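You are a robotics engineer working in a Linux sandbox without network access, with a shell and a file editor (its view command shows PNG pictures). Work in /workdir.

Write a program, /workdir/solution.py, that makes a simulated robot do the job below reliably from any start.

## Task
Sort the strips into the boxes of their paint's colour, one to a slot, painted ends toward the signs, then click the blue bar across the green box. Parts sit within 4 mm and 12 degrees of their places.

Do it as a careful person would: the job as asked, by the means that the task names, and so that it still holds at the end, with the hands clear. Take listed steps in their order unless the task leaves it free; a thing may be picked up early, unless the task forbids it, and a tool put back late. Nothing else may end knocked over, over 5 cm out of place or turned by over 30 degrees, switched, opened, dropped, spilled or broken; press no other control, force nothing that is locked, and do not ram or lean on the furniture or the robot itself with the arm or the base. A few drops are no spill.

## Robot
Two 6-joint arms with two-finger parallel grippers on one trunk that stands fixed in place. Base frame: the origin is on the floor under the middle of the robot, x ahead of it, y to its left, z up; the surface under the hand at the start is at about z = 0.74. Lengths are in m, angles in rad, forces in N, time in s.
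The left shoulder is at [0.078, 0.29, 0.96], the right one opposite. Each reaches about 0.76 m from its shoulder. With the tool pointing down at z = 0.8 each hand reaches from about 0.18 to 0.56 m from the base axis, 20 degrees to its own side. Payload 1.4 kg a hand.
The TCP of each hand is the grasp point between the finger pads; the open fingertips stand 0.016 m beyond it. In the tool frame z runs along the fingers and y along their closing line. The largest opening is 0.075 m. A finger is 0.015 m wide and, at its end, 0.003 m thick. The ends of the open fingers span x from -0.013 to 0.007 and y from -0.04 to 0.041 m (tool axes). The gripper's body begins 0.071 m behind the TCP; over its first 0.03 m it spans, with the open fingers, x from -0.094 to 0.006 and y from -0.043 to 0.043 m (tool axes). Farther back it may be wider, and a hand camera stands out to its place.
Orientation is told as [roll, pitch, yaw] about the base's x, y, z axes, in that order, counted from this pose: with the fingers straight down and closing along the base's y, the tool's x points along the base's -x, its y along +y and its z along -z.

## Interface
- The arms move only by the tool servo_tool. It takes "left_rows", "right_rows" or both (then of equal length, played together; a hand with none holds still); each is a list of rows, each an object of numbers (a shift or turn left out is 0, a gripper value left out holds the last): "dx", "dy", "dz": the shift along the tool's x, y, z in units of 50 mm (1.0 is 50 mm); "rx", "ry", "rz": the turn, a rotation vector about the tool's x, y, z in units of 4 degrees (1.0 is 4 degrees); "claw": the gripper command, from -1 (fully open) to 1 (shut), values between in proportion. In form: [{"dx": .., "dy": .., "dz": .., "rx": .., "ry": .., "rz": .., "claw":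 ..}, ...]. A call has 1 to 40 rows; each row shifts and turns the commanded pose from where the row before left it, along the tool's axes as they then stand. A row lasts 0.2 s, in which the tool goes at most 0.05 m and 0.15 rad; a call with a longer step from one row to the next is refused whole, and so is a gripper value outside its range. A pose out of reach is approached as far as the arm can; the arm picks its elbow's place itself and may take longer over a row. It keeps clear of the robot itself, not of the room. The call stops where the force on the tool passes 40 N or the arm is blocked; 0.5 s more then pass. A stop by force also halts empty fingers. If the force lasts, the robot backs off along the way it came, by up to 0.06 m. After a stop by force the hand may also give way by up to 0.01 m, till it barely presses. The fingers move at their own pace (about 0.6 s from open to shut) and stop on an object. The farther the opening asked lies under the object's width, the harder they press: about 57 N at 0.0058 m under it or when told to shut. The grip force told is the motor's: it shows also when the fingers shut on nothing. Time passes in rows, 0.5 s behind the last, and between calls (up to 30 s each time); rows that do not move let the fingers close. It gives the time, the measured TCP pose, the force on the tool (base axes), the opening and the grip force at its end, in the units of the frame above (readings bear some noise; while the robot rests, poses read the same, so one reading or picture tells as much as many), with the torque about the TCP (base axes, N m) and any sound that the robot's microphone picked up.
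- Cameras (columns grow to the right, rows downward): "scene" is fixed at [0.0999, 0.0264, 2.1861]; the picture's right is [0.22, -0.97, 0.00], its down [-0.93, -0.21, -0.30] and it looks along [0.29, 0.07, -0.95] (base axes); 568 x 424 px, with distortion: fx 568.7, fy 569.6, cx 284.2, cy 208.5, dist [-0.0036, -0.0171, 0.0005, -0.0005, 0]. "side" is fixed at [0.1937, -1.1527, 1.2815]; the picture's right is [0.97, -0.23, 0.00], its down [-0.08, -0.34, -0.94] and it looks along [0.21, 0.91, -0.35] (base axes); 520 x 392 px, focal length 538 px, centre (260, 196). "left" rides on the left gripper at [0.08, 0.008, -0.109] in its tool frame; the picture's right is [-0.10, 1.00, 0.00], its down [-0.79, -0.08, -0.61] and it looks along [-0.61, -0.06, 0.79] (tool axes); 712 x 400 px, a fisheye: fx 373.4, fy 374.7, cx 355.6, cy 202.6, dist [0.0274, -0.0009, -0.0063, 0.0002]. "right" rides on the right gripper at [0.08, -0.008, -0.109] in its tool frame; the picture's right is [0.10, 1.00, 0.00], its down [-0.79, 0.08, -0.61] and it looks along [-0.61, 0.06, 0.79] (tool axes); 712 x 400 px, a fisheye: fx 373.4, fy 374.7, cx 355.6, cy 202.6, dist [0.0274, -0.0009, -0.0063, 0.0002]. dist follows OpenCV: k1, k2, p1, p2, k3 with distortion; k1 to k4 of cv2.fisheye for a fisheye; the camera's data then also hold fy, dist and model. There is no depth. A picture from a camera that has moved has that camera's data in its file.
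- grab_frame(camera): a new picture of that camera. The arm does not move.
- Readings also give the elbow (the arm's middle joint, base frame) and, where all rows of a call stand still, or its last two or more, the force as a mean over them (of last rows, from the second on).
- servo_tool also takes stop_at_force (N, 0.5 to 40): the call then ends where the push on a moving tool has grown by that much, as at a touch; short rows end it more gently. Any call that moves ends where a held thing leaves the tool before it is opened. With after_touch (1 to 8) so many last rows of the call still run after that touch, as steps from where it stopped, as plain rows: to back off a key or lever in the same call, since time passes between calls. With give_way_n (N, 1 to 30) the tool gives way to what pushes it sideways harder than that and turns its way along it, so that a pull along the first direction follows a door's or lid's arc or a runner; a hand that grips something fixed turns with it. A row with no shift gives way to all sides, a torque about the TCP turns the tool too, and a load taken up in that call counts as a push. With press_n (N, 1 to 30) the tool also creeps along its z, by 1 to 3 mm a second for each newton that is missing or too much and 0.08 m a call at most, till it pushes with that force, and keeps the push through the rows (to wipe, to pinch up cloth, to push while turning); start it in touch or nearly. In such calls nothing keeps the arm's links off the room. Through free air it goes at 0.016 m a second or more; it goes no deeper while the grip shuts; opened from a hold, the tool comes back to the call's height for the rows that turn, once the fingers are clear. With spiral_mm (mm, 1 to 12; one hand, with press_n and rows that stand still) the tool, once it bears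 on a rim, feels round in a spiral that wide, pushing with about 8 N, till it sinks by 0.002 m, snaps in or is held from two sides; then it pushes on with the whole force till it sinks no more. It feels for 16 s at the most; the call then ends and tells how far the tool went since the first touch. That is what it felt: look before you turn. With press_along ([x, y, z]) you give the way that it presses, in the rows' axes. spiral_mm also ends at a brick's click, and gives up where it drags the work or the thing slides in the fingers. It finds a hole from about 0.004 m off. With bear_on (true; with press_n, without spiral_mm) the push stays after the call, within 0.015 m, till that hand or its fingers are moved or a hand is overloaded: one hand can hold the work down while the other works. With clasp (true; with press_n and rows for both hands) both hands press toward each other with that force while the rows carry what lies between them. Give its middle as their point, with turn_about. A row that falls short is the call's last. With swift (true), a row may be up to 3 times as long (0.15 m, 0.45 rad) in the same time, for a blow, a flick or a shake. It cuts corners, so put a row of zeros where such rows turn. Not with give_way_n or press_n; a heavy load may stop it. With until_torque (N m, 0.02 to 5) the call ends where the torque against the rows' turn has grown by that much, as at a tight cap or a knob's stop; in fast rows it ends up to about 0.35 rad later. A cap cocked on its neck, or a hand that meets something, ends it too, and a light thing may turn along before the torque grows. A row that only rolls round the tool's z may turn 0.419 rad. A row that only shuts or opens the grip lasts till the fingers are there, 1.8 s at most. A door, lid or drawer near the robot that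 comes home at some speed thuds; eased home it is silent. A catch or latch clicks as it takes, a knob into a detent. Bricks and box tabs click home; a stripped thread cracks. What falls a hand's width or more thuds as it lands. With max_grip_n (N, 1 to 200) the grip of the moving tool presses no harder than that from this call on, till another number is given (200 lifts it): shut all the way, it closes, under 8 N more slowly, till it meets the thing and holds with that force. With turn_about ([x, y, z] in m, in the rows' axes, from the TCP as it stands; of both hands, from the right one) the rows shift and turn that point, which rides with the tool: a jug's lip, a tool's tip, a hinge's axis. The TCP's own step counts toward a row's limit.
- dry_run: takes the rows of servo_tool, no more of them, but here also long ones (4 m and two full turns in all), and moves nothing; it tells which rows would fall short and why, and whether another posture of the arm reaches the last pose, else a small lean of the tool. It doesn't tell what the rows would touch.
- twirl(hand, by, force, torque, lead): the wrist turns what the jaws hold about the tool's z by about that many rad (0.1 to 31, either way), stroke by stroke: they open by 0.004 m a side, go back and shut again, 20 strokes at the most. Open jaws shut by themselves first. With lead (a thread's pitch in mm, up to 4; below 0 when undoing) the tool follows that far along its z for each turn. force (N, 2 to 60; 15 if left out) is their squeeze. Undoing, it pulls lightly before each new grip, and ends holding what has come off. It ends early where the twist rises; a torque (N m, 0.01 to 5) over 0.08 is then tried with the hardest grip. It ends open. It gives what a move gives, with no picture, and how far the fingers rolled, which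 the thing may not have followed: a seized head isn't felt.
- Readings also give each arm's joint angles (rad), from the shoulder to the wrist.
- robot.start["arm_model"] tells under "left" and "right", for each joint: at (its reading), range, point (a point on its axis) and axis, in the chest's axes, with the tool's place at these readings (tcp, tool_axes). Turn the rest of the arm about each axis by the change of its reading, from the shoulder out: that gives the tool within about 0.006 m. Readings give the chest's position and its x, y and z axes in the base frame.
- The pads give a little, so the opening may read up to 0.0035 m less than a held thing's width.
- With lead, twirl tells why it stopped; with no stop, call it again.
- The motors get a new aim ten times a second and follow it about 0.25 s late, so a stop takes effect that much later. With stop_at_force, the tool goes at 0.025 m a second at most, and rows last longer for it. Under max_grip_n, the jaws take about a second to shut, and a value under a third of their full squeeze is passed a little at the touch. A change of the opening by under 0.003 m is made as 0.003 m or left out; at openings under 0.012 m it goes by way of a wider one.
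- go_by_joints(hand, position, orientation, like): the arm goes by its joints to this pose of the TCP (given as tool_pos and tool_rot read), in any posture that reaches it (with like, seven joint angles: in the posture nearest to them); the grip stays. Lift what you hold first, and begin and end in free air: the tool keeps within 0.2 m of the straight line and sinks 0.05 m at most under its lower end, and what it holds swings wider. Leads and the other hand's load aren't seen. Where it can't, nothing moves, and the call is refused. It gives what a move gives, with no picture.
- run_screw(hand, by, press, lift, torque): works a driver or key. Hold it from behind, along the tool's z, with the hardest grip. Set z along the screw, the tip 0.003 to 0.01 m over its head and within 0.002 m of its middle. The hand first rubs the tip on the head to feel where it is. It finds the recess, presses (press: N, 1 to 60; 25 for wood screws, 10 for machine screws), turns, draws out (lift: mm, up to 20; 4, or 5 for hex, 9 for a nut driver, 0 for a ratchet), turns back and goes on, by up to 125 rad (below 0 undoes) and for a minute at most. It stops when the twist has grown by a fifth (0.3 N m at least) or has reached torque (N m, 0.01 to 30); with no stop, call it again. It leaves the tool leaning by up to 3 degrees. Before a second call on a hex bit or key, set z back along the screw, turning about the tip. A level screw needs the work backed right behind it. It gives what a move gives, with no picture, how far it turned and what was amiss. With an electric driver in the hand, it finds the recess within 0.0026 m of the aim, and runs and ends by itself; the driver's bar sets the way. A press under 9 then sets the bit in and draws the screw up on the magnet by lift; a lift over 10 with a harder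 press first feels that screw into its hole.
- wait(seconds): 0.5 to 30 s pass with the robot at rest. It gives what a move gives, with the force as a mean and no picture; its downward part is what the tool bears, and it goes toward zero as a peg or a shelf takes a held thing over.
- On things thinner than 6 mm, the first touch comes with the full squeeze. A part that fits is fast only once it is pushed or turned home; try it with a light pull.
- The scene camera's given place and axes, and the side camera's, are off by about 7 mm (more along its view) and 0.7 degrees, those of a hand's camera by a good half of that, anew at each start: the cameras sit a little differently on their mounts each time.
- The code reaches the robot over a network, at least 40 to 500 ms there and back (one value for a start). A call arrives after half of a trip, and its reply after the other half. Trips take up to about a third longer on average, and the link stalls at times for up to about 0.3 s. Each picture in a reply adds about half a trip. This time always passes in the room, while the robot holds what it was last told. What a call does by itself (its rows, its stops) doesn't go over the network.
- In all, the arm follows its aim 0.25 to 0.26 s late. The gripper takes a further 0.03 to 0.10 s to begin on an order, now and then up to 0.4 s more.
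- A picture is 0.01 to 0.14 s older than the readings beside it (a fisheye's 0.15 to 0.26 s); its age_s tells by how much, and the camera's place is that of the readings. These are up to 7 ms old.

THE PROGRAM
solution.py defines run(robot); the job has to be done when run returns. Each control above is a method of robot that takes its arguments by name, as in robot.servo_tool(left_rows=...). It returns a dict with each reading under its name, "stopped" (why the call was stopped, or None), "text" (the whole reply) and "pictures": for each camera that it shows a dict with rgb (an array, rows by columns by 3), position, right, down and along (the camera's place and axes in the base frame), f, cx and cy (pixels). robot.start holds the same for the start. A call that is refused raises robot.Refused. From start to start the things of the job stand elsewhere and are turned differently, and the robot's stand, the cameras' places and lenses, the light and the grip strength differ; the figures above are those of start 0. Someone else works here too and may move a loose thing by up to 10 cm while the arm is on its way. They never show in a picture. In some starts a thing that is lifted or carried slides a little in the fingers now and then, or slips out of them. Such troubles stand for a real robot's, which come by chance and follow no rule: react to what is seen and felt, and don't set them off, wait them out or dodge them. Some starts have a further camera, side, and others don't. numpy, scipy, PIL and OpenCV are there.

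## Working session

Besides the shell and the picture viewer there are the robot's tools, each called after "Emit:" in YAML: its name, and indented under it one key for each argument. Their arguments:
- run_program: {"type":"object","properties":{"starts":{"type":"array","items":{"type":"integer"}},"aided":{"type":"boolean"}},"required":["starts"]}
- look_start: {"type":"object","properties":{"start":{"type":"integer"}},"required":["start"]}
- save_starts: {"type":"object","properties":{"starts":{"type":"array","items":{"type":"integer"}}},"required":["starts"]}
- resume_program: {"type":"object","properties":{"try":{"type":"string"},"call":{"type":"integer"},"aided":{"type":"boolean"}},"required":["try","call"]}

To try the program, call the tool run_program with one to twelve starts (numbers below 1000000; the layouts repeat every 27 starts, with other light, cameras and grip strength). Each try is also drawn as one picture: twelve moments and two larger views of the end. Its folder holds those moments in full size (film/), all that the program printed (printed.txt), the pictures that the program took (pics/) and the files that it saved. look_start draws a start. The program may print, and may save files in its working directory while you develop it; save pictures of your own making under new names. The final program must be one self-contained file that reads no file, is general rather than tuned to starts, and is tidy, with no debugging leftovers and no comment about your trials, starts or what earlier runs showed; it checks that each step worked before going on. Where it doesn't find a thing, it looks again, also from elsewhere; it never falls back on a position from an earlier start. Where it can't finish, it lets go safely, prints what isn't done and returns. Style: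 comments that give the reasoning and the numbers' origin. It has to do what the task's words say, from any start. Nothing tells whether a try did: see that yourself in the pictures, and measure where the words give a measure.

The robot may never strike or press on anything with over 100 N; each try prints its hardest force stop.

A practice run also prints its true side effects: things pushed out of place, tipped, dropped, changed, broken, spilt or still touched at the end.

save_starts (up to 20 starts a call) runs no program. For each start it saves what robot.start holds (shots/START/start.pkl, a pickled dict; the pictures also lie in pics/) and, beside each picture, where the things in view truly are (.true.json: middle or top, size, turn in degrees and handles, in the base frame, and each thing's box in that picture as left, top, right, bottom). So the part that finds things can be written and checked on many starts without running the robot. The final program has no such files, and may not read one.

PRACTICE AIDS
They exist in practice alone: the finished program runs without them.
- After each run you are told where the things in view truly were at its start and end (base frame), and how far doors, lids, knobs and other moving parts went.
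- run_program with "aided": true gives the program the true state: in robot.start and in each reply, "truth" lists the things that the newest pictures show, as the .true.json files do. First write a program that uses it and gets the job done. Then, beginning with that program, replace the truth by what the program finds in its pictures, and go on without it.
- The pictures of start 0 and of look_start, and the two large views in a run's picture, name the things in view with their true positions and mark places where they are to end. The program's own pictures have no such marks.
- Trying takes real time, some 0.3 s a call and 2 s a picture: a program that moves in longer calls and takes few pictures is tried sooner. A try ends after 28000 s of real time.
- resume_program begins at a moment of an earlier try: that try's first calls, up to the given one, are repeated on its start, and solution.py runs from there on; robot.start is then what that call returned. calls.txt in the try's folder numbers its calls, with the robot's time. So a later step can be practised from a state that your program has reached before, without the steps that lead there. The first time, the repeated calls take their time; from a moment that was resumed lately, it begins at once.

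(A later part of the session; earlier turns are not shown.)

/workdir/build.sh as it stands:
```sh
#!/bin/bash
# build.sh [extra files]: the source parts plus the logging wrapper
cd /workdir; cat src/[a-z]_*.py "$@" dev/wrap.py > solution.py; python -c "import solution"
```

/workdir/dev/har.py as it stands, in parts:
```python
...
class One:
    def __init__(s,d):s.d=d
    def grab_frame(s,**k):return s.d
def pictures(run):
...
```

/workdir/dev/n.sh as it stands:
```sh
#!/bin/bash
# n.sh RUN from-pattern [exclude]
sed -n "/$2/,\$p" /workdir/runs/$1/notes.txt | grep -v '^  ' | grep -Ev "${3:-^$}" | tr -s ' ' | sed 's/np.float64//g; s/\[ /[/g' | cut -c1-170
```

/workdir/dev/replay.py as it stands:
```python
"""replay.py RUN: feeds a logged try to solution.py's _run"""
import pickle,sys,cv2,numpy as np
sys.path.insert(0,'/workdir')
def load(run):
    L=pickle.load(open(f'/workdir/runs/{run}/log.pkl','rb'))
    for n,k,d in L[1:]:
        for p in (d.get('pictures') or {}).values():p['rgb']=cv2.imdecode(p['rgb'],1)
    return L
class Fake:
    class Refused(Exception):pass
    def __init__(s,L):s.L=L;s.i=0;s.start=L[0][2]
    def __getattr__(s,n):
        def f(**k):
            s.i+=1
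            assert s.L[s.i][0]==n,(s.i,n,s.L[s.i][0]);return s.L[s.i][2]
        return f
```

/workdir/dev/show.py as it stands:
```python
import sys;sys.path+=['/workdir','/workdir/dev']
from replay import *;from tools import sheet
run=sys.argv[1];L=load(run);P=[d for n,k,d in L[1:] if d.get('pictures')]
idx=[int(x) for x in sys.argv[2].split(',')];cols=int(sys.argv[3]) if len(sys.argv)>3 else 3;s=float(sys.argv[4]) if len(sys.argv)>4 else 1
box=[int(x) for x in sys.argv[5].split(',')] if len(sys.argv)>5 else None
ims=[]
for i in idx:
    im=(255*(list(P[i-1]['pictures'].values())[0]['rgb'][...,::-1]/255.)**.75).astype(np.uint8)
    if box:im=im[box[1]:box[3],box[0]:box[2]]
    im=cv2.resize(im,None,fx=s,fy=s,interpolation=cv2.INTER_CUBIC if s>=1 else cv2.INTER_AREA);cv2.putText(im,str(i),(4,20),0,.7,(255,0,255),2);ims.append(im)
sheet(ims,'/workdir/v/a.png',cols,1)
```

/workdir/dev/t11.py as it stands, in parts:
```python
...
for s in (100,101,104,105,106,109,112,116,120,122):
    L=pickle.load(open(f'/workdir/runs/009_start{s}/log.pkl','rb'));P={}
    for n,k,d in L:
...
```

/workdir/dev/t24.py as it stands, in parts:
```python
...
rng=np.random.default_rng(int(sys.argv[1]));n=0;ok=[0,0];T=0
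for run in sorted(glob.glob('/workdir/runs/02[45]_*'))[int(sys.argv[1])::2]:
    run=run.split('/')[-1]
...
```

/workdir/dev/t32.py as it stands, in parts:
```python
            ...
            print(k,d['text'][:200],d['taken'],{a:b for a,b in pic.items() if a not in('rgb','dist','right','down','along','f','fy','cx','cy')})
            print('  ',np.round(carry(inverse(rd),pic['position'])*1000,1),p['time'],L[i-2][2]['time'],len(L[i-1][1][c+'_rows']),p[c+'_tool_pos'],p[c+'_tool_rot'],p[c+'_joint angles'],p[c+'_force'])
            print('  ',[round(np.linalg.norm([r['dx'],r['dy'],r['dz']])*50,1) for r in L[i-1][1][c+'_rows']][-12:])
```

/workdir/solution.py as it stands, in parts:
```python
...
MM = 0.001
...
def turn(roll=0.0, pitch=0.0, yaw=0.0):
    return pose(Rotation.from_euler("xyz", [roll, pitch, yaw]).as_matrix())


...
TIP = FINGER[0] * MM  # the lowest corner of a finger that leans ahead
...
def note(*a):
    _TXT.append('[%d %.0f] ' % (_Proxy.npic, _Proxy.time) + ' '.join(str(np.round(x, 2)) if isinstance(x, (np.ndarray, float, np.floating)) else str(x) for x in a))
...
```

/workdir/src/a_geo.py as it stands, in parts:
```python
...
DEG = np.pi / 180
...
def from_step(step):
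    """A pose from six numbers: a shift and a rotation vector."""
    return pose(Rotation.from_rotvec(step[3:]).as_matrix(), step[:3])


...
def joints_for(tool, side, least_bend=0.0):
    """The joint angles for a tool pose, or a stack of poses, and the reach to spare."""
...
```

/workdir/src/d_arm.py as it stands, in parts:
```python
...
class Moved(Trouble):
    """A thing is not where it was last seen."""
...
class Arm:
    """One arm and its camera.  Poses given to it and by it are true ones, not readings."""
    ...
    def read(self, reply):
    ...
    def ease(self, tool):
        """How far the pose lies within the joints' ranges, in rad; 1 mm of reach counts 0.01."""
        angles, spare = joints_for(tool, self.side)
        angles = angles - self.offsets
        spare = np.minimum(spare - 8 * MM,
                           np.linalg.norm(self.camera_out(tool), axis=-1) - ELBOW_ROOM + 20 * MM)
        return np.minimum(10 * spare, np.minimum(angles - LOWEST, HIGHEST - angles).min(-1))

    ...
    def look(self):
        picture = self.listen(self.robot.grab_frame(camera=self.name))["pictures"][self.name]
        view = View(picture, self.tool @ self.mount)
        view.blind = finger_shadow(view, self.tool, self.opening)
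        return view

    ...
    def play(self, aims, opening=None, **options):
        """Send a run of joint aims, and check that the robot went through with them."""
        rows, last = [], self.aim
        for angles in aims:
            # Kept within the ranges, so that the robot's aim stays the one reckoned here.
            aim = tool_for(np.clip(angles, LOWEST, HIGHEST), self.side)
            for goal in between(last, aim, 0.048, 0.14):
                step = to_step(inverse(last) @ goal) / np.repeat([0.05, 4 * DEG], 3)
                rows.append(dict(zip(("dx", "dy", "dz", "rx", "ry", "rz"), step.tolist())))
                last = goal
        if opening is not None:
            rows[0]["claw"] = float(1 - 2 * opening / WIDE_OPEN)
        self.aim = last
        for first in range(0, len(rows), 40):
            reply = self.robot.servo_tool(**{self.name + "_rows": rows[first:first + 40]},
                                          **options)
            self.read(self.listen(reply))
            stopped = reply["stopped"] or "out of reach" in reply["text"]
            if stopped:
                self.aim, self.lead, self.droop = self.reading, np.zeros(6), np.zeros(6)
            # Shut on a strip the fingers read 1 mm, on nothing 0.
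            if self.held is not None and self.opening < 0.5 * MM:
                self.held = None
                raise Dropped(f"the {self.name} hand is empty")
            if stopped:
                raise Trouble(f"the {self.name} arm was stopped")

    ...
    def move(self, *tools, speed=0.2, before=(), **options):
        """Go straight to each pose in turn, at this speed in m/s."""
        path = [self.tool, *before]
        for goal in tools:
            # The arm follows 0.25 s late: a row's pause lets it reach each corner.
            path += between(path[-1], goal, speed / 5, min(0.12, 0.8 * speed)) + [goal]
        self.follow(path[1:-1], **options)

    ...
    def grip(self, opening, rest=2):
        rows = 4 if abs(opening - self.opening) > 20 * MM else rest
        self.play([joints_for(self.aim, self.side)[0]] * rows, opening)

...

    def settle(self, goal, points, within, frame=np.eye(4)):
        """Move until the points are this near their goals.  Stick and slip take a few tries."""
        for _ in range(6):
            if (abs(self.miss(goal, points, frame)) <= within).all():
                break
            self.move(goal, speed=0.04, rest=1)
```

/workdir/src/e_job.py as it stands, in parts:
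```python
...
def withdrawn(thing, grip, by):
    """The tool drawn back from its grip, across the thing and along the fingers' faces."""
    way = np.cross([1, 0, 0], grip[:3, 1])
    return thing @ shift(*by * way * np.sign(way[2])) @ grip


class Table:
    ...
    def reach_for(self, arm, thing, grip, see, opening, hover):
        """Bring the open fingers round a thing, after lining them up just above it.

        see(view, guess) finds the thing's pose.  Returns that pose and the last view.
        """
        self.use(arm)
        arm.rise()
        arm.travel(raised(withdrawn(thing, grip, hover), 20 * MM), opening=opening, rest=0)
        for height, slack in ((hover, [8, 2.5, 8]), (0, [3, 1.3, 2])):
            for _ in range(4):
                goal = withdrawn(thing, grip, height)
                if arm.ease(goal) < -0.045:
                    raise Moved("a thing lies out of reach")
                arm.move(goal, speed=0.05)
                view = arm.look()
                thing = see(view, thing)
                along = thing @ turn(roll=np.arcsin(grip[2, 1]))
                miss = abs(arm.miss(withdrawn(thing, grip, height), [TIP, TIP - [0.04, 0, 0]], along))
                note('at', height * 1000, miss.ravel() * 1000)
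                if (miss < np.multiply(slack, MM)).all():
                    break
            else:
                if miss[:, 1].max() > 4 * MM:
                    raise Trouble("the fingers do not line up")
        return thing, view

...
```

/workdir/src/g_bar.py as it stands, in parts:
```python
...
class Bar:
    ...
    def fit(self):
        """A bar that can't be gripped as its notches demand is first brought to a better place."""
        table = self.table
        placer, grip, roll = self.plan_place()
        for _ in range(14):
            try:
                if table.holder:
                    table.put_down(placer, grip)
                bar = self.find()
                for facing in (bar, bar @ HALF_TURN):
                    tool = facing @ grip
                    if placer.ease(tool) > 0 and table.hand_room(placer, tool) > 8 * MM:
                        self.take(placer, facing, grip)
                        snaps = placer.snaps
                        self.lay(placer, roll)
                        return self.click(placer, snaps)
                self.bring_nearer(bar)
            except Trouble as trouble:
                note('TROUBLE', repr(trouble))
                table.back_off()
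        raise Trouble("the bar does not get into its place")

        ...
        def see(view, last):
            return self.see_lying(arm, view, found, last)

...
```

```bash
cd /workdir; dev/n.sh 025_start300 '^\[16[5-9] ' 'press|boxes|scene' | cut -c1-150 | head -95
```

```text
[165 1001] seated 1.0
[165 1001] place plan left 40 30 0 0.25
[166 1008] spot [690. 215. 740.] 88.0 0.79
[166 1008] bar 0.82 0.98 [-5.05 1.72 -0.01 -0. 0.01 1.12] [688.1 210.01 755.99]
[166 1008] plan 30.75 ('left', array([30, 20, 27]), 27, (0.14))
[167 1016] bar 0.97 0.98 [-0.94 4.03 -3.29 0. 3.16 6.02] [692.16 210.82 752.71]
[167 1016] at 20.0 [1.03 2.93 3.29 0.96 3.16 3.48]
[168 1018] bar 0.98 0.98 [-0.58 4.04 -3.58 0. 1.59 7.14] [692.16 210.46 752.41]
[168 1018] at 20.0 [0.92 1.31 0.76 0.9 1.37 0.69]
[169 1021] bar 0.93 0.93 [-5.23 3.95 -3.01 -0. -8.9 2.68] [692.23 215.1 752.99]
[169 1021] at 0 [3.95 0.58 0.41 4.14 0.65 0.12]
[170 1023] bar 0.92 0.92 [-5.16 4.11 -3.29 -0. -8.07 1.94] [692.38 215.03 752.7 ]
[170 1023] at 0 [0.64 0.63 0.61 0.63 0.7 0.65]
[171 1031] bar 0.7 0.7 [-0.26 4.41 -5.88 -0. -2.02 2.82] [692.52 210.12 750.11]
[171 1034] shut 26.2 44.7
[171 1041] STOP stopped in row 6 (left hand): the held thing left the tool; the commanded pose is now the measured one []
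[171 1041] TEXT ['stopped in row 6 (left hand): the held thing left the tool; the commanded pose is now the measured one']
[171 1041] TROUBLE Dropped('the left hand is empty')
[172 1046] spot [690. 224. 740.] 94.0 0.78
[172 1046] bar 0.77 0.93 [2.37 0.86 -0.01 -0. 0.01 -8.17] [688.97 226.3 755.99]
[172 1046] plan 27.75 ('left', array([30, 20, 24]), 39, (0.07))
[173 1054] bar 0.9 0.95 [-2.15 5.23 -2.59 0. 1.84 9.97] [694.06 228.77 753.41]
[173 1054] at 20.0 [2.21 5.79 3.04 2.11 6.24 3.31]
[174 1057] bar 0.94 0.93 [-1.01 5.07 -3.8 -0. 2.04 3.37] [693.97 227.63 752.2 ]
[174 1057] at 20.0 [2.64 3.6 4.03 2.58 3.86 3.85]
[175 1059] bar 0.91 0.93 [-0.33 4.99 -3.91 0. 1.08 3.1 ] [693.93 226.94 752.08]
[175 1059] at 20.0 [1.64 2.87 1.63 1.56 2.75 1.42]
[176 1062] bar 0.97 0.95 [-0.36 5.36 -2.38 0. -0.71 2.45] [694.3 226.99 753.61]
[176 1062] at 20.0 [0.13 2.71 2.56 0.1 2.66 2.65]
[177 1064] bar 0.9 0.89 [-4.68 6.32 -3.27 0. -8.34 1.22] [695. 231.37 752.72]
[177 1064] at 0 [3.83 1.11 3.16 3.91 1.12 2.92]
[178 1067] bar 0.9 0.9 [-5.05 6.39 -2.43 -0. -8.17 2.95] [695.04 231.74 753.56]
[178 1067] at 0 [0.02 2.74 2.99 0.03 2.84 3.02]
[179 1069] bar 0.9 0.92 [-5.1 6.73 -1.46 -0. -7.26 0.95] [695.37 231.81 754.53]
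[179 1069] at 0 [0.54 3.98 2.27 0.55 3.72 2.25]
[180 1072] bar 0.69 0.73 [0.37 11.22 -4.51 -0. 2.53 -23.77] [700.19 226.62 751.48]
[180 1072] at 0 [5.36 0.65 6.43 5.4 1.61 6.5 ]
[181 1086] bar 0.26 0.47 [-1.93 -6.51 -2.32 0. -2.45 -23.05] [682.35 227.83 753.68]
[181 1086] TROUBLE Moved('the bar is not where it was')
[182 1094] spot [696. 227. 740.] 92.0 0.77
[182 1094] bar 0.78 0.94 [-0.77 2.06 -0. -0. 0.01 5.39] [693.97 226.16 756. ]
[182 1094] plan 34.08 ('left', array([30, 30, 27]), 42, (0.12))
[183 1103] bar 0.94 0.96 [-0.7 4.21 -3.36 0. 2.29 -1.09] [698.16 227.03 752.63]
[183 1103] at 20.0 [2.91 0.76 6.96 2.89 0.99 6.99]
[184 1106] bar 0.7 0.68 [-0.59 4.21 -3.36 -0. -10.36 -3.79] [698.16 226.92 752.64]
[184 1106] at 0 [1.73 0.05 0.42 1.96 0.14 0.02]
[185 1115] bar 0.58 0.65 [1.84 5.11 -4.88 -0. -6.09 -5.58] [699.15 224.53 751.12]
[185 1118] shut 26.0 54.3
[186 1126] bar 0.76 0.85 [-5.65 0.76 -2.53 33.38 -3.24 -5.86] [576.34 241.34 839.45]
[186 1126] free place [311.02 -170.78] -90.0 0.68
[186 1142] stands [8.23 3.43 5.35 8.49 -23.76 4.23] [-2.2 3.7 2.4]
[187 1155] spot [315. -172. 740.] 90.0 0.86
[187 1155] bar 0.99 0.82 [-0.9 -1.25 -0.01 0. 0. 3.93] [316.25 -172.9 755.99]
[188 1164] bar 0.99 0.85 [5.05 -1.53 4.9 -0. -23.2 -4.07] [314.74 -177.96 760.89]
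[188 1164] at 20.0 [5.04 1.64 4.78 4.51 1.82 5.73]
[189 1166] bar 0.94 0.85 [5.48 -1.61 5.37 -0. -21.93 -2.93] [314.67 -178.39 761.36]
[189 1166] at 0 [1.23 0.33 1.12 1.17 0.19 1.23]
[189 1169] shut 21.6 21.6
[190 1178] bar 0.94 0.93 [-0.16 0.1 -1.96 3.89 42.58 4.71] [509.87 -47.11 818.38]
[190 1178] off [-2.69 -2.85 31.14 -2.84 0.12 38.43] [4.3 -2.4 -1. ]
[191 1181] bar 0.98 0.97 [-0.58 0.13 0.4 -3.47 1.08 1.04] [512.4 -45.2 813.73]
[191 1181] off [-3.06 -0.02 20.54 -3.76 -0.92 37.45] [4. -2.2 -1.5]
[192 1186] bar 0.83 0.81 [0.47 0.01 -0.23 2.08 -1.13 -0.73] [512.81 -45.99 793.6 ]
[192 1186] off [-2.18 -0.02 1.03 -3.04 0.53 19.7 ] [-0.7 -0.2 0.7]
[193 1205] bar 0.97 1.0 [-0.17 4.6 2.54 67.29 -50.49 33.69] [516.96 -49.84 786.94]
[193 1205] lies [0.02 1.33 -2.73 -0.35 7.86 7.81]
[193 1205] TROUBLE Trouble('the bar does not lie in its notches')
[194 1211] spot [516. -43. 740.] 94.0 0.69
[194 1211] spot [516. -49. 740.] 94.0 0.69
[194 1211] bar 1.0 1.0 [-1.85 0.84 -0.01 0. 0. 16.92] [515.29 -50.9 785.79]
[194 1211] plan 3.75 ('right', array([30, 20, 0]), 30, (0.28))
[195 1220] bar 0.99 0.94 [-0.16 -1.5 -1.45 -0.01 4.04 -20.48] [516.8 -50.93 784.34]
[195 1220] at 20.0 [0.3 3.22 3.05 0.29 2.4 3.01]
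[196 1222] bar 0.96 0.94 [-1.96 -1.86 0.92 -0. 24.79 -16.23] [517.31 -52.69 786.72]
[196 1222] at 20.0 [0.97 1.16 4.11 0.7 1.18 3.39]
[197 1225] bar 0.9 0.92 [1.46 -1.16 -1.04 -0. 9.76 -17.5 ] [516.32 -49.35 784.75]
[197 1225] at 0 [6.54 1.77 1.09 6.24 1.94 1.94]
[198 1228] bar 0.96 0.91 [0.83 -2.1 -0.31 -0. 22.99 -16.07] [517.31 -49.89 785.48]
[198 1228] at 0 [1.4 0.25 4.37 1.53 0.59 4. ]
[199 1230] bar 0.95 0.97 [3.1 -0.75 -1.72 -0. 10.19 -16.02] [515.77 -47.75 784.07]
[199 1230] at 0 [3.54 3.88 2.77 3.34 3.98 2.2 ]
[200 1232] bar 0.95 0.92 [0.25 -0.78 -0.17 -0. 19.75 -15.27] [516.04 -50.59 785.63]
[200 1232] at 0 [0.7 0.67 4.48 0.65 0.43 4.32]
[200 1235] shut 21.6 25.8
[201 1243] bar 1.0 0.99 [2.15 -0.22 0.56 -42.85 5.8 -2.21] [400.26 -105.02 875.86]
[201 1243] free place [290.63 -259.08] -75.0 0.34
[201 1262] stands [0.79 -2.8 -1.7 -2.8 1.5 -0.66] [-0.4 0.7 10. ]
[202 1276] spot [291. -262. 740.] 106.0 0.85
[202 1276] bar 0.99 0.84 [-2.3 -0.46 -0.01 0. 0. -13.16] [292.08 -264.09 755.99]
[203 1286] bar 0.69 0.69 [0.63 -3.54 8.74 -0.01 -24. 0.34] [288.83 -265.63 764.73]
[203 1286] at 20.0 [2.75 3.72 7.6 2.27 3.84 8.45]
[204 1288] bar 0.77 0.73 [1.8 -6.18 8.47 -0. -25.38 -3.78] [286.58 -267.44 764.46]
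[204 1288] at 20.0 [2.14 4.1 2.96 2.18 4.22 2.9 ]
[205 1291] bar 0.82 0.78 [1. -6.93 7.66 -0. -31.13 -4.33] [285.65 -266.88 763.65]
[205 1291] at 20.0 [2.28 2.68 1.76 2.25 2.9 1.8 ]
```

```bash
cd /workdir; python dev/show.py 025_start300 171,180,181,185,192,193 2 1; for r in 302 303 307; do echo == $r; dev/n.sh 025_start$r 'place plan' 'press|boxes|scene|dragged|spot|\] bar' | cut -c1-170 | head -34; done
```

```text
== 302
[164 851] place plan left 40 22 0 0.66
[165 857] plan 42.49 ('left', array([45, 20, 36]), 57, (0.05))
[166 865] at 20.0 [4.74 5.13 4.18 4.78 5.13 4.07]
[167 866] at 20.0 [0.08 2.07 1.92 0.04 2.11 1.79]
[168 869] at 0 [0.11 1.8 2.44 0.1 1.8 2.47]
[168 869] TROUBLE Moved('a thing lies out of reach')
[169 877] plan 44.96 ('left', array([45, 30, 36]), 52, (0.05))
[170 885] at 20.0 [3.5 7.86 2.07 3.65 7.69 1.82]
[171 886] at 20.0 [1.99 2.61 1.68 1.85 2.54 1.44]
[172 888] at 20.0 [1. 2.18 0.11 0.98 2.17 0.14]
[173 891] at 0 [1.13 0.67 3.42 1.29 0.59 3.7 ]
[173 891] TROUBLE Moved('a thing lies out of reach')
[174 898] plan 48.42 ('left', array([30, 12, 42]), 52, (0.17))
[175 906] at 20.0 [1.25 4.47 4.99 1.22 4.57 5.1 ]
[176 908] at 20.0 [1.53 1.06 0.39 1.5 1.14 0.28]
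[177 910] at 0 [2.29 0.27 0.97 2.27 0.03 0.87]
[178 921] shut 25.9 57.2
[179 929] free place [341.31 -56.2 ] -90.0 0.39
[179 951] stands [-2.78 3.9 1.44 37.18 -21.38 1.22] [-1.2 -1.3 -1.1]
[181 970] at 20.0 [0.5 0.76 0.57 0.92 0.86 1.64]
[182 972] at 0 [2.94 1.12 0.23 2.87 0.98 0.05]
[182 974] shut 21.6 23.5
[183 982] off [-4.21 -2.69 30.23 -4.75 -3.08 45.05] [-1.1 0.5 0.9]
[184 984] off [-4.1 0.26 20.22 -4.83 -0.29 37.43] [-0.7 -0.6 0.3]
[185 989] off [-3.64 -0.42 0.03 -4.36 0.25 17.12] [-2.1 -0.2 0.7]
[186 1006] lies [0.59 0.39 1.26 0.59 0.53 1.2 ]
[186 1023] SOUND heard snap
[186 1023] TEXT ['heard: snap']
== 303
[158 911] place plan left 40 22 0 0.25
[159 918] plan 28.0 ('left', array([88, 26, -15]), 17, (0.1))
[160 925] at 20.0 [6.93 6.17 2.24 6.67 6.07 1.7 ]
[161 928] at 20.0 [2.24 1.21 1.26 2.12 1.27 1.52]
[162 930] at 0 [3.15 2.42 3.19 2.98 2.44 3.53]
[163 932] at 0 [1.75 0.5 2.13 1.65 0.6 2.34]
[164 935] at 0 [2.34 3.25 5.42 2.25 3.27 5.59]
[165 937] at 0 [0.61 4.43 6.89 0.63 4.27 6.86]
[165 937] TROUBLE Trouble('the fingers do not line up')
[166 945] plan 32.08 ('left', array([30, 33, -24]), 15, (0.09))
[167 953] at 20.0 [6.17 8.42 1.89 5.85 8.3 2.39]
[168 955] at 20.0 [0.79 3.29 1.94 0.84 3.25 1.85]
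[169 957] at 20.0 [2.96 2.44 3.21 2.87 2.49 3.34]
[170 960] at 0 [0.76 1.56 2.55 0.54 1.39 2.89]
[171 962] at 0 [0.27 0.16 0.7 0.27 0.04 0.69]
[172 972] shut 25.8 53.2
[173 980] free place [287.25 -129.55] -90.0 0.8
[173 1004] stands [4.61 -2.8 2. -10.98 -20.64 -2.49] [-2.4 3. 0.4]
[175 1024] at 20.0 [4.82 1.45 2.2 4.44 1.46 3.17]
[176 1026] at 0 [0.35 1.29 0.31 0.35 1.14 0.31]
[176 1029] shut 21.4 26.0
[177 1038] off [-0.5 -1.96 29.34 -1.23 0.79 46.29] [-1.1 0.1 1.1]
[178 1041] off [-3.36 -0.87 19.33 -4.02 -0.53 35.78] [1.1 -0.2 -0.6]
[179 1048] off [-2.74 -0.11 1.41 -3.5 -0.35 19.03] [0. 0.2 0.7]
[180 1066] lies [0.75 0.14 -0.03 0.75 -0.13 1.29]
[180 1087] SOUND heard snap
[180 1087] TEXT ['heard: snap']
== 307
[166 707] place plan right 40 36 0 0.16
[167 712] plan 200.1 ('right', array([88, 20, -33]), -6, (0.06))
[167 712] drag plan 59.5 54.49 [0. -20. -0.] ('right', (-80.0), 10, 10, 54, array([0.66, 0.21, -0.72]), array([-0.74, 0.04, -0.67]))
[169 735] drag off [-1.76 0.6 0.38 -2.2 -6.68 -1.73] [1.49 0.6 1.02] [-3.6 -1.1 4.6]
[170 756] plan 41.83 ('right', array([60, 33, -30]), 15, (0.11))
[171 763] at 20.0 [0.85 3.03 4.1 1.04 3.14 3.8 ]
[172 765] at 20.0 [3.48 3.66 0.83 3.39 3.6 0.7 ]
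[173 766] at 20.0 [0.06 4.63 3.41 0.07 4.53 3.42]
[174 768] at 20.0 [0.59 7.54 3.67 0.56 7.19 3.71]
[174 768] TROUBLE Trouble('the fingers do not line up')
[175 774] plan 48.76 ('right', array([88, 20, -27]), 13, (0.04))
[176 781] at 20.0 [0.95 9.24 1.34 0.81 9.3 0.94]
[177 782] at 20.0 [4.76 4.63 2.77 4.71 4.66 2.63]
[178 784] at 20.0 [0.11 4.49 2.71 0.13 4.47 2.66]
[179 785] at 20.0 [0.73 3.92 2.17 0.71 3.77 2.12]
[180 787] at 0 [0.05 2.74 0.19 0.12 2.3 0.38]
[180 787] TROUBLE Moved('a thing lies out of reach')
[181 794] plan 54.83 ('right', array([60, 36, -42]), 15, (0.42))
[182 800] at 20.0 [0.31 4.74 3.21 0.15 4.63 2.99]
[183 802] at 20.0 [0.96 5.07 0.15 0.88 4.74 0.05]
[184 803] at 20.0 [0.66 2.22 1.08 0.62 2.07 1.14]
[185 805] at 0 [1.62 1.26 4. 1.26 1.7 3.49]
[186 806] at 0 [0.1 0.44 0.07 0.21 0.27 0.09]
[187 813] TROUBLE Moved('the bar is not where it was')
[188 821] plan 81.83 ('right', array([60, 36, -39]), 15, (0.09))
[188 821] drag plan 48.42 0.0 [-2. -20. -0.] ('right', (-80.0), 6, 6, 0, array([0.5 , -0.28, -0.82]), array([0.28, 0.95, -0.15]))
[190 836] drag off [0.1 7.78 4.87 -5.68 -0.34 5.91] [8.84 -2.45 0.31] [-5.9 -0.9 5.4]
[191 853] plan 36.42 ('right', array([30, 12, 30]), 24, (0.1))
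[192 861] at 20.0 [0.02 6.12 2.47 0.05 5.83 2.35]
[193 862] at 20.0 [1.38 1.78 0.77 1.36 1.9 0.89]
[194 864] at 0 [1.62 0.01 1.32 1.62 0.37 1.31]
[195 871] shut 26.6 49.5
[196 878] free place [337.94 8.05] 60.0 0.53
[196 897] stands [-2.68 2.6 -1.71 16.33 3.34 -4.49] [-2.4 -1.3 0. ]
```

View /workdir/v/a.png

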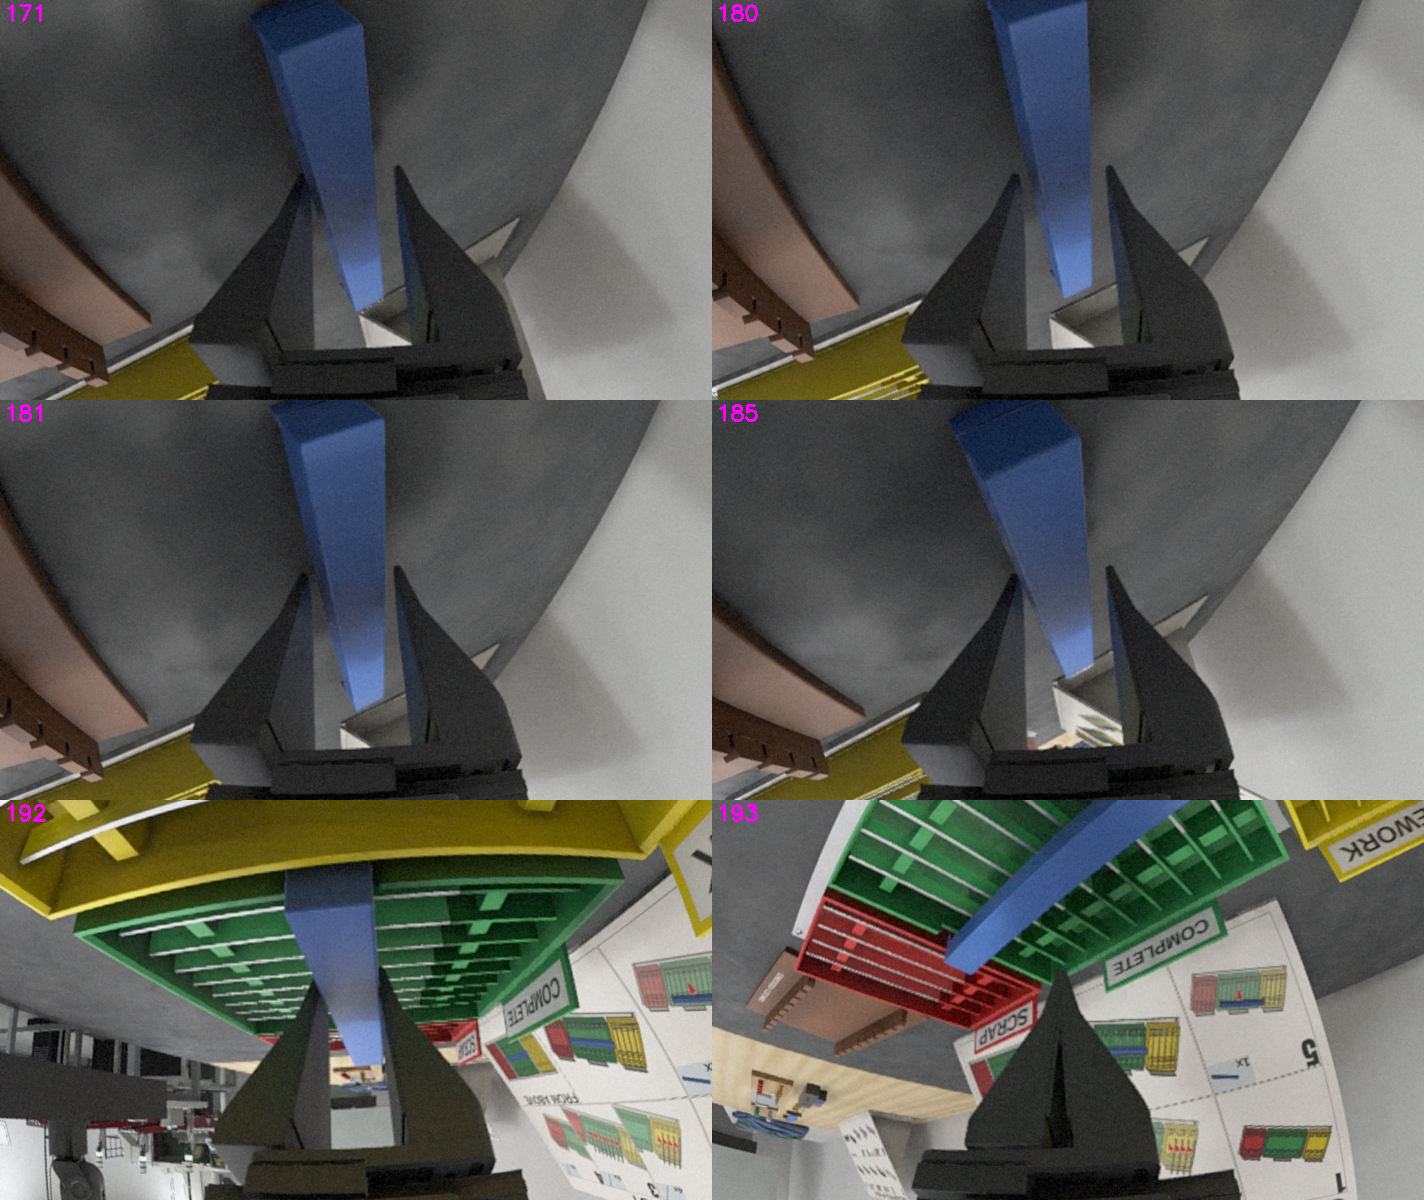

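```bash
cd /workdir/dev; cat > t25.py <<'E'
from har import *
np.set_printoptions(precision=1,suppress=True,linewidth=200)
run,a0,a1,name=sys.argv[1],int(sys.argv[2]),int(sys.argv[3]),sys.argv[4]
L=load(run);a=Arm(Fake(L),name);aim=a.reading;k=0
for n,kw,d in L[1:]:
    if n=='grab_frame':
        k+=1
        if a0<=k<=a1:print('look',k)
    elif n=='servo_tool' and name+'_rows' in kw:
        prev=joints_for(a.reading,a.side)[0];pa=joints_for(aim,a.side)[0]
        for r in kw[name+'_rows']:aim=aim@from_step(np.array([r[x] for x in('dx','dy','dz','rx','ry','rz')])*np.repeat([.05,4*DEG],3))
        a.read(d)
        if d['stopped'] or 'out of reach' in d['text']:aim=a.reading
        if a0-1<=k<a1:
            q=joints_for(a.reading,a.side)[0];qa=joints_for(aim,a.side)[0]
            print(len(kw[name+'_rows']),'d aim',(qa-pa)*1000,'d q',(q-prev)*1000,'aim-q',(qa-q)*1000,'elbow %.2f'%q[2],a.force)
E
python t25.py 025_start307 171 174 right; python t25.py 025_start307 176 180 right; python t25.py 025_start303 160 165 left;  python t25.py 025_start300 173 180 left
```

```text
19 d aim [ 564.4 1131.4 -912.  -732.3  607.4  996.2] d q [ 561.5 1137.8 -927.4 -690.4  588.8  997. ] aim-q [  4.2  -4.6  23.8 -45.8   9.9   7.9] elbow 0.63 [-0.5  0.2  1. ]
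4 d aim [  0.   30.6  20.8 -51.4   0.   -1. ] d q [  2.1  22.2  30.4 -73.5  -0.8  -1.4] aim-q [  2.1   3.8  14.3 -23.7  10.7   8.2] elbow 0.66 [-1.2  0.   0.8]
look 171
3 d aim [-10.9  32.7 -68.6  45.1  10.5   1.8] d q [-11.7  41.1 -77.7  34.   12.9   5.6] aim-q [  2.8  -4.6  23.4 -12.7   8.3   4.4] elbow 0.59 [-5.9  0.4  0. ]
look 172
3 d aim [ 10.4 -14.   19.8 -24.    2.  -11.1] d q [ 11.   -4.   24.6 -12.1  -0.1  -3.3] aim-q [  2.3 -14.6  18.5 -24.6  10.4  -3.3] elbow 0.61 [ 2.4 -0.3 -1.1]
look 173
3 d aim [ -0.4   0.3 -19.8  24.6  -0.2  -9.1] d q [ -0.9  -3.2 -25.8  10.4   1.   -1.3] aim-q [  2.8 -11.1  24.6 -10.4   9.1 -11.1] elbow 0.59 [-3.8  0.5 -0.1]
look 174
19 d aim [  586.9  1161.  -1035.2  -604.5   369.9   990.7] d q [  575.6  1140.9 -1019.6  -573.2   360.3   978.1] aim-q [  4.5  11.   -3.3 -33.1   6.5  11. ] elbow 0.54 [-1.3  0.   0.8]
4 d aim [ -0.   23.9  32.8 -56.7 -17.9   0. ] d q [  1.3  28.9  37.  -79.8  -5.6   3.8] aim-q [  3.2   6.   -7.4 -10.1  -5.8   7.1] elbow 0.58 [-4.   0.5  1.3]
look 176
3 d aim [ -11.    46.8 -103.4   62.3   30.3  -10.9] d q [ -11.4   49.5 -117.1   54.4   16.4    1.7] aim-q [ 3.6  3.3  6.3 -2.2  8.1 -5.5] elbow 0.46 [-6.5 -0.1 -0.5]
look 177
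3 d aim [ 11.6 -18.2  32.2 -31.8   1.7  -9. ] d q [ 12.6  -4.2  26.1 -10.7  -0.7  -3.3] aim-q [  2.6 -10.7  12.4 -23.3  10.5 -11.2] elbow 0.49 [ 7.2 -0.4 -1.3]
look 178
3 d aim [  0.9  14.6 -29.2  29.3  -8.5  -2.3] d q [ 1.   1.5 -5.   2.  -0.2 -4.8] aim-q [  2.5   2.5 -11.8   4.    2.3  -8.7] elbow 0.48 [-2.6 -1.4 -1.3]
look 179
4 d aim [  -1.7  121.5 -175.3   54.1   -5.4   10. ] d q [   0.2  134.1 -215.7   68.7   -2.6   -0.8] aim-q [  0.5 -10.1  28.6 -10.6  -0.5   2.2] elbow 0.27 [-5.8 -0.1  0.9]
look 180
18 d aim [ -637.6  1131.6 -1020.7  -627.9   122.3  1351. ] d q [-640.9 1105.4 -971.2 -617.5  107.4 1334.8] aim-q [ -4.6  15.3 -33.8 -12.8   6.7  15.1] elbow 0.58 [ 4.7 -0.5 -0.2]
4 d aim [  6.7  20.7  39.1 -59.9 -13.8   0. ] d q [  3.9  24.7  10.3 -62.1  -2.6   3.1] aim-q [ -1.8  11.3  -5.  -10.6  -4.6  12.1] elbow 0.59 [-1.3  0.8  1.1]
look 160
3 d aim [ 12.3 -18.   30.3 -38.    8.3 -31.7] d q [ 13.1  -4.7  31.1 -37.3   0.6 -13.8] aim-q [ -2.6  -2.1  -5.8 -11.4   3.2  -5.9] elbow 0.62 [-0.6 -0.8 -1.3]
look 161
4 d aim [-14.   67.5 -41.6 -26.4  13.6  18.3] d q [-11.6  62.2 -56.5 -17.2   8.3   1.8] aim-q [ -5.    3.2   9.1 -20.5   8.5  10.6] elbow 0.56 [-5.8  0.2  1.2]
look 162
3 d aim [  0.7 -13.3  18.   -1.8 -23.3   4.3] d q [  1.6  -8.8  30.5 -12.8 -12.6   3.2] aim-q [-6.  -1.2 -3.5 -9.5 -2.3 11.7] elbow 0.59 [ 6.1 -1.  -1.5]
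look 163
3 d aim [ -0.4   8.3 -17.   23.   21.6 -11.4] d q [ -0.6   1.1 -23.8  12.4   8.2  -0.6] aim-q [-5.7  5.9  3.3  1.1 11.2  0.9] elbow 0.57 [-6.4  0.8  0.3]
look 164
3 d aim [ -1.7   6.5  17.8 -25.1   3.5  13.5] d q [ -1.8   3.2  30.5 -11.9   2.8   1.2] aim-q [ -5.6   9.3  -9.3 -12.2  11.9  13.1] elbow 0.60 [ 3.3 -0.1  5.7]
look 165
20 d aim [ -666.8  1136.  -1002.4  -599.   -316.5  -874.8] d q [ -662.   1131.7 -1012.1  -578.3  -300.   -865.8] aim-q [ -1.4   4.    8.4 -21.2  -5.5  -6.7] elbow 0.58 [-4.  -0.1  1.4]
4 d aim [ -0.   23.4  34.1 -57.5   8.4  15.8] d q [ -1.1  15.7  59.8 -79.6   3.    1.1] aim-q [ -0.3  11.7 -17.3   0.9  -0.2   7.9] elbow 0.64 [0.9 0.1 0.3]
look 173
3 d aim [ 10.1  37.7 -77.5  46.1  16.6   9.9] d q [  9.8  33.5 -78.5  33.3   9.1  11.6] aim-q [  0.   15.9 -16.4  13.7   7.3   6.2] elbow 0.56 [-7.3  1.   0.6]
look 174
3 d aim [ -9.    6.7  -4.4   2.4 -22.6 -24.2] d q [ -7.5  15.2 -22.1  13.5  -2.5 -10.4] aim-q [ -1.5   7.4   1.2   2.5 -12.7  -7.6] elbow 0.54 [-5.9  1.   0.6]
look 175
3 d aim [ -1.  -13.   15.9 -22.2  -2.5  14.6] d q [-1.1 -2.  16.5 -8.3 -6.   4.1] aim-q [ -1.4  -3.7   0.7 -11.4  -9.2   2.8] elbow 0.55 [ 4.7 -0.1 -1.6]
look 176
4 d aim [   9.7  105.5 -132.8   46.1   -2.9   -9.1] d q [   8.4   91.2 -127.4   30.6   -3.7   -0.7] aim-q [-0.2 10.6 -4.8  4.  -8.4 -5.6] elbow 0.42 [-7.   0.  -0.3]
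look 177
3 d aim [  9.9   7.1  -6.8   2.1 -11.5 -13.8] d q [  9.   14.1  -6.7   4.   -9.7 -13.1] aim-q [  0.7   3.6  -4.8   2.1 -10.2  -6.3] elbow 0.42 [-1.3 -0.7  0. ]
look 178
3 d aim [  0.4 -15.6  10.9 -10.    0.4  20.1] d q [ 1.6 -0.8 -6.9 11.6 -2.8  5.6] aim-q [ -0.5 -11.1  12.9 -19.5  -7.1   8.2] elbow 0.41 [ 5.  -0.3 -2. ]
look 179
3 d aim [ -4.4   0.9 -15.5  -4.7   9.8 -11.4] d q [ -4.   -4.3 -13.  -10.9   0.3   0.1] aim-q [ -1.   -5.9  10.4 -13.2   2.4  -3.3] elbow 0.40 [ 3.3 -0.2 -0.1]
look 180
```

```bash
cd /workdir/dev; cat > t26.py <<'E'
from har import *
import glob,pickle
np.set_printoptions(precision=1,suppress=True,linewidth=200)
R=[]
for run in sorted(glob.glob('/workdir/runs/02[45]_*')):
  L=pickle.load(open(run+'/log.pkl','rb'))
  for name in('left','right'):
    a=Arm(Fake(L),name);aim=a.reading;rec=[]
    for n,kw,d in L[1:]:
        if n=='servo_tool' and name+'_rows' in kw:
            prev=joints_for(a.reading,a.side)[0];pa=joints_for(aim,a.side)[0]
            for r in kw[name+'_rows']:aim=aim@from_step(np.array([r[x] for x in('dx','dy','dz','rx','ry','rz')])*np.repeat([.05,4*DEG],3))
            a.read(d)
            if d['stopped'] or 'out of reach' in d['text']:aim=a.reading
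            q=joints_for(a.reading,a.side)[0];qa=joints_for(aim,a.side)[0]
            rec.append(np.r_[qa-pa,q-prev,qa-q,q,len(kw[name+'_rows']),a.force[2],np.array(d[name+'_joint angles'])])
    R.append(np.array(rec))
pickle.dump(R,open('/workdir/v/servo.pkl','wb'))
E
python t26.py; cat > t27.py <<'E'
import pickle,numpy as np
np.set_printoptions(precision=1,suppress=True,linewidth=200)
R=pickle.load(open('/workdir/v/servo.pkl','rb'))
A=np.vstack([r[:-1] for r in R]);B=np.vstack([r[1:] for r in R])
small=(abs(B[:,:6]).max(1)<.15)&(abs(A[:,:6]).max(1)<.15)&(abs(A[:,25])<3)&(abs(B[:,25])<3)&(A[:,24]>=3)&(B[:,24]>=3)
for lo,hi in((0,.5),(.5,.8),(.8,1.3),(1.3,3)):
    m=small&(B[:,20]>lo)&(B[:,20]<hi);print('elbow',lo,hi,m.sum())
    for j in range(6):
        rev=m&(A[:,6+j]*B[:,6+j]<0)&(abs(A[:,6+j])>.002)&(abs(B[:,6+j])>.002);same=m&(A[:,6+j]*B[:,6+j]>0)&(abs(A[:,6+j])>.002)&(abs(B[:,6+j])>.002)
        f=lambda k:((B[k,12+j]-A[k,12+j])*np.sign(B[k,6+j])*500)
        print('  ',j,'reversal F',rev.sum(),np.percentile(f(rev),[10,50,90]) if rev.any() else '','same',same.sum(),np.percentile(f(same),[10,50,90]) if same.any() else '')
E
python t27.py
```

```text
elbow 0 0.5 27
   0 reversal F 8 [-0.2  0.7  1.9] same 5 [-0.5  0.4  1.7]
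   1 reversal F 5 [0.4 3.6 5.9] same 16 [-4.4 -0.9  4.3]
   2 reversal F 15 [-7.9 -1.3 10.5] same 11 [-12.4  -4.9   1.5]
   3 reversal F 9 [-1.6  3.9 13.7] same 17 [-7.5 -1.9  0.9]
   4 reversal F 3 [4.4 6.9 7.1] same 6 [-2.  -1.1  0.3]
   5 reversal F 2 [6.5 6.8 7.1] same 4 [-2.6 -1.1 -0.1]
elbow 0.5 0.8 109
   0 reversal F 27 [-0.4  0.8  1.8] same 43 [-1.1 -0.2  1.2]
   1 reversal F 29 [0.1 4.1 7.6] same 50 [-4.2  0.   6.1]
   2 reversal F 48 [-4.4 -0.4  8.6] same 54 [-9.9 -1.2  7.1]
   3 reversal F 49 [-1.9  5.5 13.4] same 43 [-7.7 -1.3  4.5]
   4 reversal F 26 [3.5 5.7 8.8] same 29 [-2.5 -0.7  3.4]
   5 reversal F 14 [4.2 6.6 8.8] same 33 [-3.2 -1.1  1.7]
elbow 0.8 1.3 423
   0 reversal F 130 [-0.2  0.9  2.2] same 137 [-1.6 -0.4  0.9]
   1 reversal F 79 [-1.2  4.1  6.8] same 242 [-6.2 -0.3  4.8]
   2 reversal F 228 [-3.   1.6  6.7] same 155 [-4.8 -0.6  4.8]
   3 reversal F 128 [ 0.4  5.2 10.1] same 217 [-6.3 -2.1  2.8]
   4 reversal F 84 [3.4 5.3 8.4] same 107 [-3.5 -0.6  2.7]
   5 reversal F 73 [3.5 6.8 9.2] same 106 [-4.  -1.3  1.3]
elbow 1.3 3 827
   0 reversal F 332 [-0.8  0.7  2.3] same 187 [-1.9 -0.5  0.8]
   1 reversal F 138 [-1.2  3.2  6.3] same 551 [-4.8 -0.1  2.9]
   2 reversal F 406 [-1.4  2.   5.3] same 354 [-3.9 -0.6  3.2]
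   3 reversal F 176 [0.5 6.1 9.5] same 534 [-5.  -1.5  2.4]
   4 reversal F 166 [3.5 6.2 9.6] same 156 [-2.9 -0.7  2.5]
   5 reversal F 177 [4.  6.8 9.7] same 184 [-3.4 -1.1  1.8]
```

```bash
cd /workdir; python - <<'E'
p='src/e_job.py';s=open(p).read()
old=s[s.index("        for height, slack in ((hover"):s.index("            else:\n                if miss[:, 1]")]
new='''        points, along = [TIP, TIP - [0.04, 0, 0]], thing @ turn(roll=np.arcsin(grip[2, 1]))
        # Along the thing, across it and in depth.  Sideways the fingers have 4 mm to spare.
        for height, slack in ((hover, np.array([8, 2.5, 8]) * MM), (0, np.array([3, 1.3, 2]) * MM)):
            for _ in range(4):
                goal = withdrawn(thing, grip, height)
                if arm.ease(goal) < -0.045:
                    raise Moved("a thing lies out of reach")
                arm.move(goal, speed=0.05)
                arm.settle(goal, points, slack, along, tries=3)
                view = arm.look()
                thing = see(view, thing)
                miss = abs(arm.miss(withdrawn(thing, grip, height), points, along))
                note('at', height * 1000, miss.ravel() * 1000)
                if (miss < slack).all():
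                    break
'''
s=s.replace(old,new);open(p,'w').write(s)
p='src/d_arm.py';s=open(p).read()
s=s.replace("def settle(self, goal, points, within, frame=np.eye(4)):","def settle(self, goal, points, within, frame=np.eye(4), tries=6):").replace("""        for _ in range(6):
            if (abs(self.miss(goal""","""        for _ in range(tries):
            if (abs(self.miss(goal""")
open(p,'w').write(s)
p='src/g_bar.py';s=open(p).read()
s=s.replace("for _ in range(14):","for _ in range(20):");open(p,'w').write(s)
E
./build.sh; cp solution.py old/sol_026.py
```

```text
(no output)
```

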